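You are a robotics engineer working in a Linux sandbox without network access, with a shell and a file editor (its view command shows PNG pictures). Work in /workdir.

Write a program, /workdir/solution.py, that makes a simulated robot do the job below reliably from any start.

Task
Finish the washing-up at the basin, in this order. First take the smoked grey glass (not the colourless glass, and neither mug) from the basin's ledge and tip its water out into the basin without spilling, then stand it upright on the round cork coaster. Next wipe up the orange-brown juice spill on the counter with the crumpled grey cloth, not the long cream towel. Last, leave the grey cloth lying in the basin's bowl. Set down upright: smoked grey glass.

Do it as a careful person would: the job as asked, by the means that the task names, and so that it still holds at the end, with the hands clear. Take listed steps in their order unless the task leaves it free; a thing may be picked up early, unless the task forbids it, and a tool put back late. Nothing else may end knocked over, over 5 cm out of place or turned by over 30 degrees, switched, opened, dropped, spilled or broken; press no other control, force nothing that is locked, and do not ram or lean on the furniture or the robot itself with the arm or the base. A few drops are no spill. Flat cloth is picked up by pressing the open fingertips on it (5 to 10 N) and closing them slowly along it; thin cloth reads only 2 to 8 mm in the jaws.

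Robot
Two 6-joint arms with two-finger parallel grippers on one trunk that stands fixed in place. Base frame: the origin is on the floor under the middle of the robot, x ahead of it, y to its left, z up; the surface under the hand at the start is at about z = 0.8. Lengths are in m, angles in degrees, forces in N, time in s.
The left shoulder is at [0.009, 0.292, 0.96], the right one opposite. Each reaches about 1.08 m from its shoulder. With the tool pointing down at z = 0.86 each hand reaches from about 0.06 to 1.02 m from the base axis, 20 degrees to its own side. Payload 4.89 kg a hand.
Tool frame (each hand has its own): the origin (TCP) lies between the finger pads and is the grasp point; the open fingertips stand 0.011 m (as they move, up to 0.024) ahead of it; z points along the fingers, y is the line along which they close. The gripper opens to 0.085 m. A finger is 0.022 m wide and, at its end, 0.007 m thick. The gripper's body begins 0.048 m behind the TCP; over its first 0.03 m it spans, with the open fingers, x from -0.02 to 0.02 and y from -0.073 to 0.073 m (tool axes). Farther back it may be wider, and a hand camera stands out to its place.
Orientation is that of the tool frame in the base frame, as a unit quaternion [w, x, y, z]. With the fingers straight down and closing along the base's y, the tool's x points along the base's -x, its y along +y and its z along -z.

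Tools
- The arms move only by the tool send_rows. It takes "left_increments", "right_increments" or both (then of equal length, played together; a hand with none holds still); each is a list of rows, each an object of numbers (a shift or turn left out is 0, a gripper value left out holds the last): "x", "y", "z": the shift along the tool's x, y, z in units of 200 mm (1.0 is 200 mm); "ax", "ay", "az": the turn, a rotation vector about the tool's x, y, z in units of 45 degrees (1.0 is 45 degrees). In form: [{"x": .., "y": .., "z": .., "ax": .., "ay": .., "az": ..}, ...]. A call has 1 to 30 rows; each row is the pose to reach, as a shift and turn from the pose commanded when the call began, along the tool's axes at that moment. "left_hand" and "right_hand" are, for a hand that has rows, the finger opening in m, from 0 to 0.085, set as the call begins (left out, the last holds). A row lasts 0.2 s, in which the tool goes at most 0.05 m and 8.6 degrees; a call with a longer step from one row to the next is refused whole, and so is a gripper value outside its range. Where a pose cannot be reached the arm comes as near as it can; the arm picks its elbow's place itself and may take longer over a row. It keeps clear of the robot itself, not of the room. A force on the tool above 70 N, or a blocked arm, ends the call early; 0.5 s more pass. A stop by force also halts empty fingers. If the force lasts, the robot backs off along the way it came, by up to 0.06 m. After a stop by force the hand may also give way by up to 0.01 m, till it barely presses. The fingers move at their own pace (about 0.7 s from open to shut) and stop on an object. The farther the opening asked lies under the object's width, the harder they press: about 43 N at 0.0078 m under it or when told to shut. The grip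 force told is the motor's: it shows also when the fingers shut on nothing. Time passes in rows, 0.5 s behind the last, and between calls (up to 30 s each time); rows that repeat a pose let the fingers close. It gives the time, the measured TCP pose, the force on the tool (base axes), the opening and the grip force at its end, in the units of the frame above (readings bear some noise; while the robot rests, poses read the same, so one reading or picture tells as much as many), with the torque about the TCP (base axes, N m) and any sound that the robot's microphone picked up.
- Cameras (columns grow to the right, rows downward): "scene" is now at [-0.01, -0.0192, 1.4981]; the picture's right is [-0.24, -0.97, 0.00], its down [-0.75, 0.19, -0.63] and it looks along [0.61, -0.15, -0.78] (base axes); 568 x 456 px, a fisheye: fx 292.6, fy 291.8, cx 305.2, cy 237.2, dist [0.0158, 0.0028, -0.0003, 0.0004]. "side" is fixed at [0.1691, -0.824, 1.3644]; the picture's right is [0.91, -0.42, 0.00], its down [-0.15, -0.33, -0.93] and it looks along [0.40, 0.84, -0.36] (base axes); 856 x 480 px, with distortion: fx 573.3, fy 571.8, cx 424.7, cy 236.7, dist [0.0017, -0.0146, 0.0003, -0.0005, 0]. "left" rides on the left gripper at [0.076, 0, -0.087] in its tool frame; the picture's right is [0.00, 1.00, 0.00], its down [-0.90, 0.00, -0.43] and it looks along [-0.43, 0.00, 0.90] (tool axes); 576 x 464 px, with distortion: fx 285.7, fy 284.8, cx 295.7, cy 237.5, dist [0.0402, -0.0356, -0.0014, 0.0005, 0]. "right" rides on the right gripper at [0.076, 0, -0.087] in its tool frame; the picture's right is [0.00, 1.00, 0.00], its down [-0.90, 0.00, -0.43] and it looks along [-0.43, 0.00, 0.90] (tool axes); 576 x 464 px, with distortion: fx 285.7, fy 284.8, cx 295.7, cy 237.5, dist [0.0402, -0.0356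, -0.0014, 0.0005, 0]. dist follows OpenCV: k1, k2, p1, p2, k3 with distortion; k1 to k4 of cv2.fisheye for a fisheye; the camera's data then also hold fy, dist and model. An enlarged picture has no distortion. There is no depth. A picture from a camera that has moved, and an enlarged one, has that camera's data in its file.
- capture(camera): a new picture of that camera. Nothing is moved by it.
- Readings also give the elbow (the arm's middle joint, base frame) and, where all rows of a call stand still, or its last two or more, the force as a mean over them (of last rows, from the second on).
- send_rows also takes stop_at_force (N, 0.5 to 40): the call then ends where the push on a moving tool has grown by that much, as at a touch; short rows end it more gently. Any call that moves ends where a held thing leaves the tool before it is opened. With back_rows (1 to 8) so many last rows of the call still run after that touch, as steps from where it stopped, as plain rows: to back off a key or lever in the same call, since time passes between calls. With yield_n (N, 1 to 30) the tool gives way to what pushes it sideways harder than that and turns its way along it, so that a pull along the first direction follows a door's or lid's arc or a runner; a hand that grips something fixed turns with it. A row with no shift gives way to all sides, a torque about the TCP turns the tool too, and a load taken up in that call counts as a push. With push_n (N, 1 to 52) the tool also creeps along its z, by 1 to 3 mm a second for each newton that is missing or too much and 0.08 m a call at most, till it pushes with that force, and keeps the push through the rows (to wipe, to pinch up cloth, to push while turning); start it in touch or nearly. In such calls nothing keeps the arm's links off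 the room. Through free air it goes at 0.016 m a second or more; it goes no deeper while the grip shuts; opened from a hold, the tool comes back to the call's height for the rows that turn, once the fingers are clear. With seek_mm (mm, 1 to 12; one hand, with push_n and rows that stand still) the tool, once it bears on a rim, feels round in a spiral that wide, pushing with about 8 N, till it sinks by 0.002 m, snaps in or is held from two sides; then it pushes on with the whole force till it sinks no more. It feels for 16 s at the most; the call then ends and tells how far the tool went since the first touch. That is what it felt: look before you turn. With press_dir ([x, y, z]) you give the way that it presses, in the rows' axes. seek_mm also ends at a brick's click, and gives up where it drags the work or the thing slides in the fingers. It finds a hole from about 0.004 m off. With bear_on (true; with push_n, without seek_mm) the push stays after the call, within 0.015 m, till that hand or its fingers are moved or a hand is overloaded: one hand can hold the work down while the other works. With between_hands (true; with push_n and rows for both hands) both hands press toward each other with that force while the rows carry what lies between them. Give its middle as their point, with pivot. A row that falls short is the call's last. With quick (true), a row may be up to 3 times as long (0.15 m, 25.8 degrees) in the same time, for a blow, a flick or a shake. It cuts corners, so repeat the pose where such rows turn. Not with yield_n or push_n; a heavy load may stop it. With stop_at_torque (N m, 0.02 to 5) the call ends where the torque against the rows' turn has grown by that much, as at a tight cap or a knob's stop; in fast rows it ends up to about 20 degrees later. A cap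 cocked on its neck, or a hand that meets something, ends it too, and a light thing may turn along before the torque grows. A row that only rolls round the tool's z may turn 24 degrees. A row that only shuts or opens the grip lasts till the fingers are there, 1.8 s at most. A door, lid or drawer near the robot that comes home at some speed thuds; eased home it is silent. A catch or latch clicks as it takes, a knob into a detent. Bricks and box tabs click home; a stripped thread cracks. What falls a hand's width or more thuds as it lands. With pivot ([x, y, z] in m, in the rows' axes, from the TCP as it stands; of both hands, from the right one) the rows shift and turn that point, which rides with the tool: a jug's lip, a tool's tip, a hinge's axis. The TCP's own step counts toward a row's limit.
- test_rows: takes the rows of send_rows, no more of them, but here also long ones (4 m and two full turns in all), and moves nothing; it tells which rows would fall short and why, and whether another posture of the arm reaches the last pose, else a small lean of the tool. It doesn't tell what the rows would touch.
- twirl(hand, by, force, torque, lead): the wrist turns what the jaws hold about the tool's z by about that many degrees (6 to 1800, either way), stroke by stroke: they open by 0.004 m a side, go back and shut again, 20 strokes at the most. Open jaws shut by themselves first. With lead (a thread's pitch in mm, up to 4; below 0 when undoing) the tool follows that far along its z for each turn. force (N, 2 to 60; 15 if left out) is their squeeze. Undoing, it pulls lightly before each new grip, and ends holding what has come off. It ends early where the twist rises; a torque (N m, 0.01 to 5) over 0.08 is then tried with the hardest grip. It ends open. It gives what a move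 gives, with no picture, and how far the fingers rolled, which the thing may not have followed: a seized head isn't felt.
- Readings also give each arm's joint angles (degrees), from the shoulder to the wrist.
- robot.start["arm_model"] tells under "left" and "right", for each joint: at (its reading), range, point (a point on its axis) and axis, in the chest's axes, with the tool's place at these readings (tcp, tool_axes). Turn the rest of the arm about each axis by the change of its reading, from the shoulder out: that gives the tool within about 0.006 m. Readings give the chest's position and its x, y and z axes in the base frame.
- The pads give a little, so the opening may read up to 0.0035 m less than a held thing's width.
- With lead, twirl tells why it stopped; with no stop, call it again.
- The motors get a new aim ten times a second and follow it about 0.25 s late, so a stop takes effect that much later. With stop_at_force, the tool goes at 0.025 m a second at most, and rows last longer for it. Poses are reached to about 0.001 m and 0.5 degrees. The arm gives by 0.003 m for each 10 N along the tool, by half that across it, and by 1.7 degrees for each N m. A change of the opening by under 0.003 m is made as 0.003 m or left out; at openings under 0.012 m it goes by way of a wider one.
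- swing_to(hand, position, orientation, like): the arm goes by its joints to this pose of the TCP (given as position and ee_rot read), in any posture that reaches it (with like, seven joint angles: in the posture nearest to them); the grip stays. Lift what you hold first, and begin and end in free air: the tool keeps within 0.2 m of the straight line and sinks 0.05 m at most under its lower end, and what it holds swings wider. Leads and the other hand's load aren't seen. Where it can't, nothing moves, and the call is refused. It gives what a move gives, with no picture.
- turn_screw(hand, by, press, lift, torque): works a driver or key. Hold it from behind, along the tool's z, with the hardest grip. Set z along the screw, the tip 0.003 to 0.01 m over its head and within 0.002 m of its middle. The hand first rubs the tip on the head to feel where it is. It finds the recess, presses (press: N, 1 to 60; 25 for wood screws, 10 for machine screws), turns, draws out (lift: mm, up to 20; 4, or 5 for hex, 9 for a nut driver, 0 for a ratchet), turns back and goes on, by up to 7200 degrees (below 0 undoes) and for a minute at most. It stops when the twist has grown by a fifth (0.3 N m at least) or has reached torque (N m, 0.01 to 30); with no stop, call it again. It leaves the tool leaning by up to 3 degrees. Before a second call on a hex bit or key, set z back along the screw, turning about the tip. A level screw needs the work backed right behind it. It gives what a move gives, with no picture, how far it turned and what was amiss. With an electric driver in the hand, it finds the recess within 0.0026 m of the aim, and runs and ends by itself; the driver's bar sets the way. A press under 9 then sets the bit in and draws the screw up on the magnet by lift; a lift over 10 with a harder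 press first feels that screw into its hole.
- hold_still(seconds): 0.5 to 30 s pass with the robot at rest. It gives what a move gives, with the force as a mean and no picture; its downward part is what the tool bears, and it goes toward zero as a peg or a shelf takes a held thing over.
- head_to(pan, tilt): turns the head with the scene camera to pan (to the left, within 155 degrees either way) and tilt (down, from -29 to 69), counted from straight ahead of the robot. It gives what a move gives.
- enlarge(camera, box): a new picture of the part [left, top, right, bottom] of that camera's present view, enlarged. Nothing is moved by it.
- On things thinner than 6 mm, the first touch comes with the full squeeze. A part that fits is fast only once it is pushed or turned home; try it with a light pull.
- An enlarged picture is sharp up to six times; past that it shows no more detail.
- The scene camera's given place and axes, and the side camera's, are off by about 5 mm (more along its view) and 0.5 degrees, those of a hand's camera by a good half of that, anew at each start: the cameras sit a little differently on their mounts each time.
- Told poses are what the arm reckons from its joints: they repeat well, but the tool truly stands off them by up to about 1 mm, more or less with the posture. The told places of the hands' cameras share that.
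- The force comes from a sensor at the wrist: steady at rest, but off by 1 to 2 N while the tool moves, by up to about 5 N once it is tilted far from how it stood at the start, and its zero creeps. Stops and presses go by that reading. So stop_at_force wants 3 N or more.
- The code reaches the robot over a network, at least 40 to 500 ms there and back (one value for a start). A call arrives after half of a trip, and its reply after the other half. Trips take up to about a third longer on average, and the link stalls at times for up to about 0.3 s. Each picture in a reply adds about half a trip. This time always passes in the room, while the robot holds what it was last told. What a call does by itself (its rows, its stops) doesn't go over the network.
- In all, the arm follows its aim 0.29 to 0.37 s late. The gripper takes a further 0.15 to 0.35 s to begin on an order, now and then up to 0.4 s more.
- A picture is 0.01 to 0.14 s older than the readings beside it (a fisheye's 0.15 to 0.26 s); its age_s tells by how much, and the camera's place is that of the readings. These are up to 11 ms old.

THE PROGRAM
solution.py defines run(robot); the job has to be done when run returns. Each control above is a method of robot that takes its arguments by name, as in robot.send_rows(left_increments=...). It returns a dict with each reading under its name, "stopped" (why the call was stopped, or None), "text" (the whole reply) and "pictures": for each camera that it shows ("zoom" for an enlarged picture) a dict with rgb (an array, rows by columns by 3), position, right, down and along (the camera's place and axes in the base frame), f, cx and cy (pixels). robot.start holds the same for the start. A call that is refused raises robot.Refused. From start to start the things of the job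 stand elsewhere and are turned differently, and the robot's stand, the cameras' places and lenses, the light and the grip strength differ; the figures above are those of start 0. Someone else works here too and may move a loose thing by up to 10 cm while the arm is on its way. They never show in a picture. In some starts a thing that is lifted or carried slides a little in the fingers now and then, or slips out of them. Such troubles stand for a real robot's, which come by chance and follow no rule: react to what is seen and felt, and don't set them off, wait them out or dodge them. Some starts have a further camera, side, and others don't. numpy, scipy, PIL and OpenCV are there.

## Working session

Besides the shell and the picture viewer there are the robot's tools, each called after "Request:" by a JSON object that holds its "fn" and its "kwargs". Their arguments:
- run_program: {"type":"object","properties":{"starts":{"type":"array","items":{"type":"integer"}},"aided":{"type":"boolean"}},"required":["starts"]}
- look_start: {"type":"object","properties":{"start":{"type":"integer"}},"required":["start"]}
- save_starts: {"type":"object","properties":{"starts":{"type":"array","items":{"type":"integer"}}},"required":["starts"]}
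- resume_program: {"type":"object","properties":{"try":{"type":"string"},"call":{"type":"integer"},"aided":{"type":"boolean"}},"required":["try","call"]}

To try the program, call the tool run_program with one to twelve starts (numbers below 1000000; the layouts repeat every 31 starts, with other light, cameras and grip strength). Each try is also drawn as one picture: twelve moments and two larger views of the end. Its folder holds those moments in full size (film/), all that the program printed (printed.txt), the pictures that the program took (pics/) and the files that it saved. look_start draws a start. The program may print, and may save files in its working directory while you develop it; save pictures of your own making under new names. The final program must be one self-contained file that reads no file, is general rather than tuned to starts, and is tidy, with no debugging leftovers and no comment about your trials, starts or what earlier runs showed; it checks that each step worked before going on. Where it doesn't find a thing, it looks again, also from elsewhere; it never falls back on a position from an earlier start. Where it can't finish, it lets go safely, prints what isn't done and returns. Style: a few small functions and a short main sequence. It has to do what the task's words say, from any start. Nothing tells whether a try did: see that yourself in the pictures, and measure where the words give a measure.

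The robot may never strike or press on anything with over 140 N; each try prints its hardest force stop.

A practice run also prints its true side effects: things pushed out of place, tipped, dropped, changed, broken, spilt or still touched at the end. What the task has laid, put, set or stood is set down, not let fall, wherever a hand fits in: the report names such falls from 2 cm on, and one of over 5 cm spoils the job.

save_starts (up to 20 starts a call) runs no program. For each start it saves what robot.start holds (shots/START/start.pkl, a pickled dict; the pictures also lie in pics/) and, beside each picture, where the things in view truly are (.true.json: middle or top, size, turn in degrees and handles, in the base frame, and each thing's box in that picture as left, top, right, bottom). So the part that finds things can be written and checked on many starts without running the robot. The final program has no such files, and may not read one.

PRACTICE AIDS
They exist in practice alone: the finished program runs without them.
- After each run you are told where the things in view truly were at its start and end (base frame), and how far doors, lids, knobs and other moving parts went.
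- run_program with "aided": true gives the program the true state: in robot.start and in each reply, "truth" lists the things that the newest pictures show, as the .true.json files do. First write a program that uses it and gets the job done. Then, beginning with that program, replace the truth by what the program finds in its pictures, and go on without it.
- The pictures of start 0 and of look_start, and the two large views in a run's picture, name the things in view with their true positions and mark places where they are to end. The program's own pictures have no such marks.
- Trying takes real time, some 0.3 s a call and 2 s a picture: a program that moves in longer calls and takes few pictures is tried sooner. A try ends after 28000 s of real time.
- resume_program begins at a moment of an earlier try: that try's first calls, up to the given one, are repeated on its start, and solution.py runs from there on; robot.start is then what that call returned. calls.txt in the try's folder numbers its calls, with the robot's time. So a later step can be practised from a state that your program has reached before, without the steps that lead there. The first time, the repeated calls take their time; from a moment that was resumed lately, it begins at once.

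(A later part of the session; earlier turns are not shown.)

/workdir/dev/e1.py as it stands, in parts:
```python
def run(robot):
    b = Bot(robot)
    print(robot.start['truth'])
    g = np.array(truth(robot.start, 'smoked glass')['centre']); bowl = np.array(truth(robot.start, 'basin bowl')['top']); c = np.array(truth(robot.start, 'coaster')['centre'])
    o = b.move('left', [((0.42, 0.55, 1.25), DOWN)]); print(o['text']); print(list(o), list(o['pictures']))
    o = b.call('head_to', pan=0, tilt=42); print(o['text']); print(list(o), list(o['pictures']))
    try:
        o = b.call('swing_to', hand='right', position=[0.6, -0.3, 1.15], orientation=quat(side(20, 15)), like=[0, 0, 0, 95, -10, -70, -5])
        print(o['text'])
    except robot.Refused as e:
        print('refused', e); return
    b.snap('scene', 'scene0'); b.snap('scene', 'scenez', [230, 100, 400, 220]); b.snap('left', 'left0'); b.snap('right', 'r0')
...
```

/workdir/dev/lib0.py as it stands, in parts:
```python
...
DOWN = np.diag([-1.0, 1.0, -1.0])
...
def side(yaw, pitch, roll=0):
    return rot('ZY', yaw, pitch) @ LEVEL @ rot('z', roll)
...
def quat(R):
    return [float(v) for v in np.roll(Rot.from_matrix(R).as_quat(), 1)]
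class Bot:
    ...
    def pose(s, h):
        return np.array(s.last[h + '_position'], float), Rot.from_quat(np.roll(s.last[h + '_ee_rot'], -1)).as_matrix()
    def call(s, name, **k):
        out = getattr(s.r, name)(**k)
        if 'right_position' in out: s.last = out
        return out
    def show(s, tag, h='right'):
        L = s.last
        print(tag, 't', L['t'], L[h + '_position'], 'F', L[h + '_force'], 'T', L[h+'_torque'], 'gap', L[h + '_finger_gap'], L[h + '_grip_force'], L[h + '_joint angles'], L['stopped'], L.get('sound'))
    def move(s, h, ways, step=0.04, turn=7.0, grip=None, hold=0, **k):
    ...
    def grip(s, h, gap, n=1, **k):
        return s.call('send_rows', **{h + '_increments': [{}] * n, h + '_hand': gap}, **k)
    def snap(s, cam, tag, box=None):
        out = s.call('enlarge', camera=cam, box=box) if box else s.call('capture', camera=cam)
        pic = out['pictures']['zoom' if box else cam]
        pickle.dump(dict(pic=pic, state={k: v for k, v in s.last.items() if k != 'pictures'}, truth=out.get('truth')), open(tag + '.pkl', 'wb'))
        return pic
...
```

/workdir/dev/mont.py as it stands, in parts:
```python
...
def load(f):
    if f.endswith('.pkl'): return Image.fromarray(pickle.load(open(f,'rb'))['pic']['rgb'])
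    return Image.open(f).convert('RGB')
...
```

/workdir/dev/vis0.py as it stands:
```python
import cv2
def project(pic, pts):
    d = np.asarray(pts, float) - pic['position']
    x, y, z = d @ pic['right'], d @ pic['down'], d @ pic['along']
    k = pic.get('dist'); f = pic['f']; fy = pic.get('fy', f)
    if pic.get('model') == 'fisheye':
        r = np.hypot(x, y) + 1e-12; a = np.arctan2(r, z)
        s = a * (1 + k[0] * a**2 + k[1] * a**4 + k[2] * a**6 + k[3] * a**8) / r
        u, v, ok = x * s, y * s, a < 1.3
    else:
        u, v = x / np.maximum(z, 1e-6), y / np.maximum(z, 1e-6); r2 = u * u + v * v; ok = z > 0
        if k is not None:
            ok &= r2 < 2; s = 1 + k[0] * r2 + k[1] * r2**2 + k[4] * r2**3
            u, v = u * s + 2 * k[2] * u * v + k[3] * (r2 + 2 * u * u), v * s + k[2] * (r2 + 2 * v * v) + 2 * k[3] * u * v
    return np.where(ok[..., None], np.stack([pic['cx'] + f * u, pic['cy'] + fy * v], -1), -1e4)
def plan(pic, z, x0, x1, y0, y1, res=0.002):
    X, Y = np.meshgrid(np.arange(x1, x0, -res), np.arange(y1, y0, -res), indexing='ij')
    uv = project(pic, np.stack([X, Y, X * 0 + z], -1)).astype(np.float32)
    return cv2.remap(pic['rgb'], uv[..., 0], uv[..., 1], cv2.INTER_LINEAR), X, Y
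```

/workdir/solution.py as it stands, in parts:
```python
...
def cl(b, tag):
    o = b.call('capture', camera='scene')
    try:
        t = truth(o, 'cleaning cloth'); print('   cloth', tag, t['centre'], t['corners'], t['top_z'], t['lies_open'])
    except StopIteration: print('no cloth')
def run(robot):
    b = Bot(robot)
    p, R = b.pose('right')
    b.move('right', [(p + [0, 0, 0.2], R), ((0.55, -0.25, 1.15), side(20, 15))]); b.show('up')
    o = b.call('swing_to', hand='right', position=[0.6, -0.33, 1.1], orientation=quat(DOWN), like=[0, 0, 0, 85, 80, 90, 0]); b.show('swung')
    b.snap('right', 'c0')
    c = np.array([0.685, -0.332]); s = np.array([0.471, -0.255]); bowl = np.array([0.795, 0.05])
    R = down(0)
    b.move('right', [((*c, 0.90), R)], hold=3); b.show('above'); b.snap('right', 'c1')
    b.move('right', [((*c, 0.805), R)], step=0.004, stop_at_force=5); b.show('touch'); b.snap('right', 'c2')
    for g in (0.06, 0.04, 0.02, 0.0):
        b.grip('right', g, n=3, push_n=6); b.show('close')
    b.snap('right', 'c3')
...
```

View /workdir/pics/a.png

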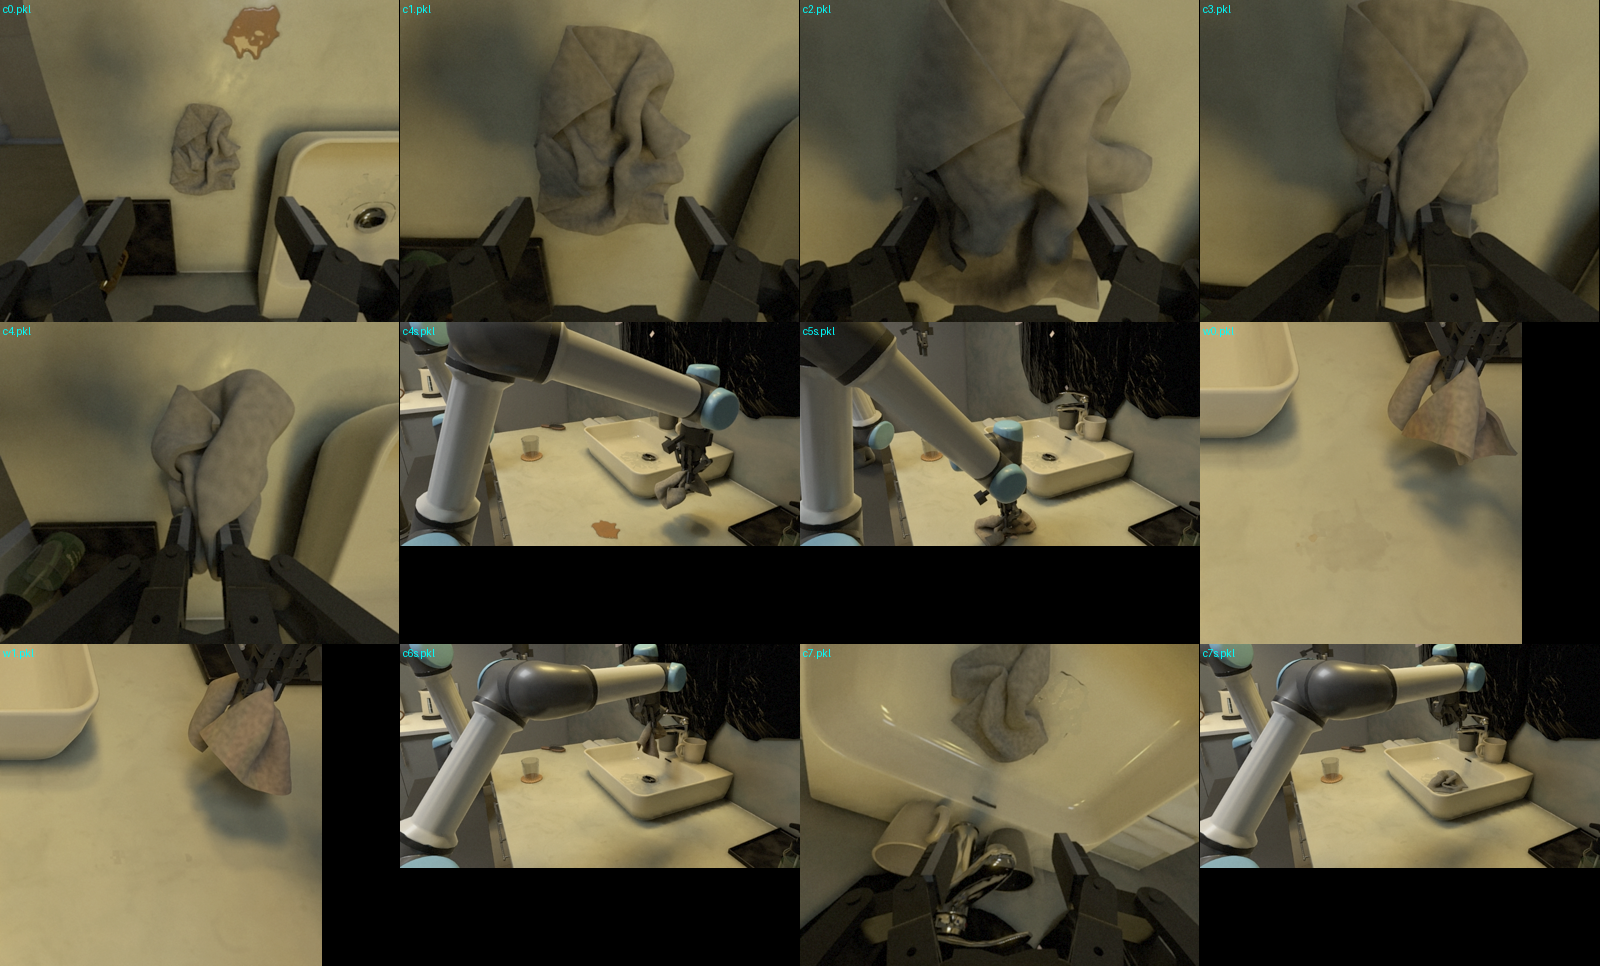

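```bash
cd /workdir; cat > dev/e3.py <<'E'
KNOWN = {}
def upd(b, tag, cam='right', box=None):
    b.snap(cam, tag, box)
    t = pickle.load(open(tag + '.pkl', 'rb'))['truth']
    for x in t:
        if 'centre' in x:
            if x['name'] in KNOWN and x['name'] in ('coaster', 'cleaning cloth', 'smoked glass') and not b.held and np.linalg.norm(np.subtract(KNOWN[x['name']]['centre'], x['centre'])) > 0.002:
                print('MOVED', tag, x['name'], KNOWN[x['name']]['centre'], x['centre'])
            KNOWN[x['name']] = x
    if b.held:
        p, R = b.pose('right'); g = KNOWN['smoked glass']
        print('  ', tag, 'inhand', (R.T @ (g['centre'] - p) * 1000).round(0), 'tilt', g['tilt'], 'gap', b.last['right_finger_gap'], b.last['right_grip_force'], b.last.get('right_mean force'), b.last['stopped'] or '')
def at(n): return np.array(KNOWN[n]['centre'])
def zbox(pic, p, half):
    u, v = project(pic, p); return [int(u - half), int(v - half), int(u + half), int(v + half)]
def run(robot):
    b = Bot(robot); b.held = False
    for x in robot.start['truth']: KNOWN[x['name']] = x
    b.move('left', [((0.42, 0.55, 1.25), DOWN)])
    b.move('right', [((0.55, -0.40, 1.2), DOWN)])
    b.call('head_to', pan=0, tilt=45)
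    upd(b, 's0', 'scene'); upd(b, 'd0'); pic = pickle.load(open('s0.pkl', 'rb'))['pic']
    B = at('basin'); bowl = B + [-0.036, 0, 0]
    upd(b, 'sz', 'scene', zbox(pic, B + [0.1, 0, 0.08], 85))
    c = at('coaster')
    b.move('left', [((c[0] + 0.03, max(c[1] + 0.15, 0.4), 1.25), DOWN)]); upd(b, 'l0', 'left')
    b.call('swing_to', hand='right', position=[0.6, -0.3, 1.15], orientation=quat(side(20, 15)), like=[0, 0, 0, 95, -10, -70, -5])
    for tag, back, up, pitch in (('r1', 0.2, 0.05, 12), ('r2', 0.13, 0.01, 5), ('r3', 0.075, 0, 5)):
        g = at('smoked glass'); yaw = np.degrees(np.arctan2(g[1] + 0.42, g[0] - 0.06)); R = side(yaw, 5); u = R[:, 2]; G = np.array([g[0], g[1], 0.972])
        b.move('right', [(G - back * u + [0, 0, up], side(yaw, pitch))]); upd(b, tag)
    g = at('smoked glass'); G = np.array([g[0], g[1], 0.972])
    b.move('right', [(G - 0.075 * u, R), (G - 0.003 * u, R)], stop_at_force=5); b.show('c'); upd(b, 'r4')
    b.grip('right', 0.0); b.held = True; b.call('hold_still', seconds=1); upd(b, 'h0')
    b.move('right', [(G + [0, 0, 0.012] - 0.01 * u, R)], step=0.005, hold=5); upd(b, 'h1')
    b.move('right', [(G + [0, 0, 0.02] - 0.13 * u, R)], step=0.015)
    P = np.array([bowl[0], bowl[1] - 0.06, 0.99])
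    b.move('right', [(P, R)], step=0.015); b.call('hold_still', seconds=2); upd(b, 'h2')
    b.move('right', [(P, side(yaw, 5, -120))], turn=3, hold=6); upd(b, 'h3')
    b.move('right', [(P, R)]); b.call('hold_still', seconds=2); upd(b, 'h4')
    yaw2 = np.degrees(np.arctan2(c[1] + 0.42, c[0] - 0.06)); R2 = side(yaw2, 5)
    C = np.array([c[0], c[1], 0.806 + 0.05]) - 0.003 * R2[:, 2]
    b.move('right', [(P + [0, 0, 0.02], R), ((C[0], C[1], 1.01), R2), (C + [0, 0, 0.03], R2)], step=0.03, hold=3); upd(b, 'h5'); upd(b, 'l1', 'left')
    c2 = at('coaster')
    if np.linalg.norm(c2 - c) > 0.003:
        print('MOVED coaster', c, c2); C += c2 - c
        b.move('right', [(C + [0, 0, 0.03], R2)])
    b.move('right', [(C - [0, 0, 0.01], R2)], step=0.003, stop_at_force=4); upd(b, 'h6')
    b.grip('right', 0.085); b.held = False
    p, _ = b.pose('right')
    b.move('right', [(p - 0.08 * R2[:, 2], R2)], step=0.015); upd(b, 'r9'); upd(b, 'l2', 'left')
    b.move('right', [(p - 0.08 * R2[:, 2] + [0, 0, 0.2], R2), ((0.55, -0.25, 1.15), side(20, 15))])
    b.call('swing_to', hand='right', position=[0.55, -0.33, 1.15], orientation=quat(DOWN), like=[0, 0, 0, 85, 80, 90, 0]); upd(b, 'd1'); upd(b, 's1', 'scene')
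    c = at('cleaning cloth')
    b.move('right', [((c[0], c[1], 1.0), DOWN)]); upd(b, 'd2')
    b.move('right', [((c[0], c[1], 0.9), DOWN)]); upd(b, 'd3')
E
cat dev/lib0.py dev/vis0.py dev/e3.py > solution.py
```

```text
(no output)
```

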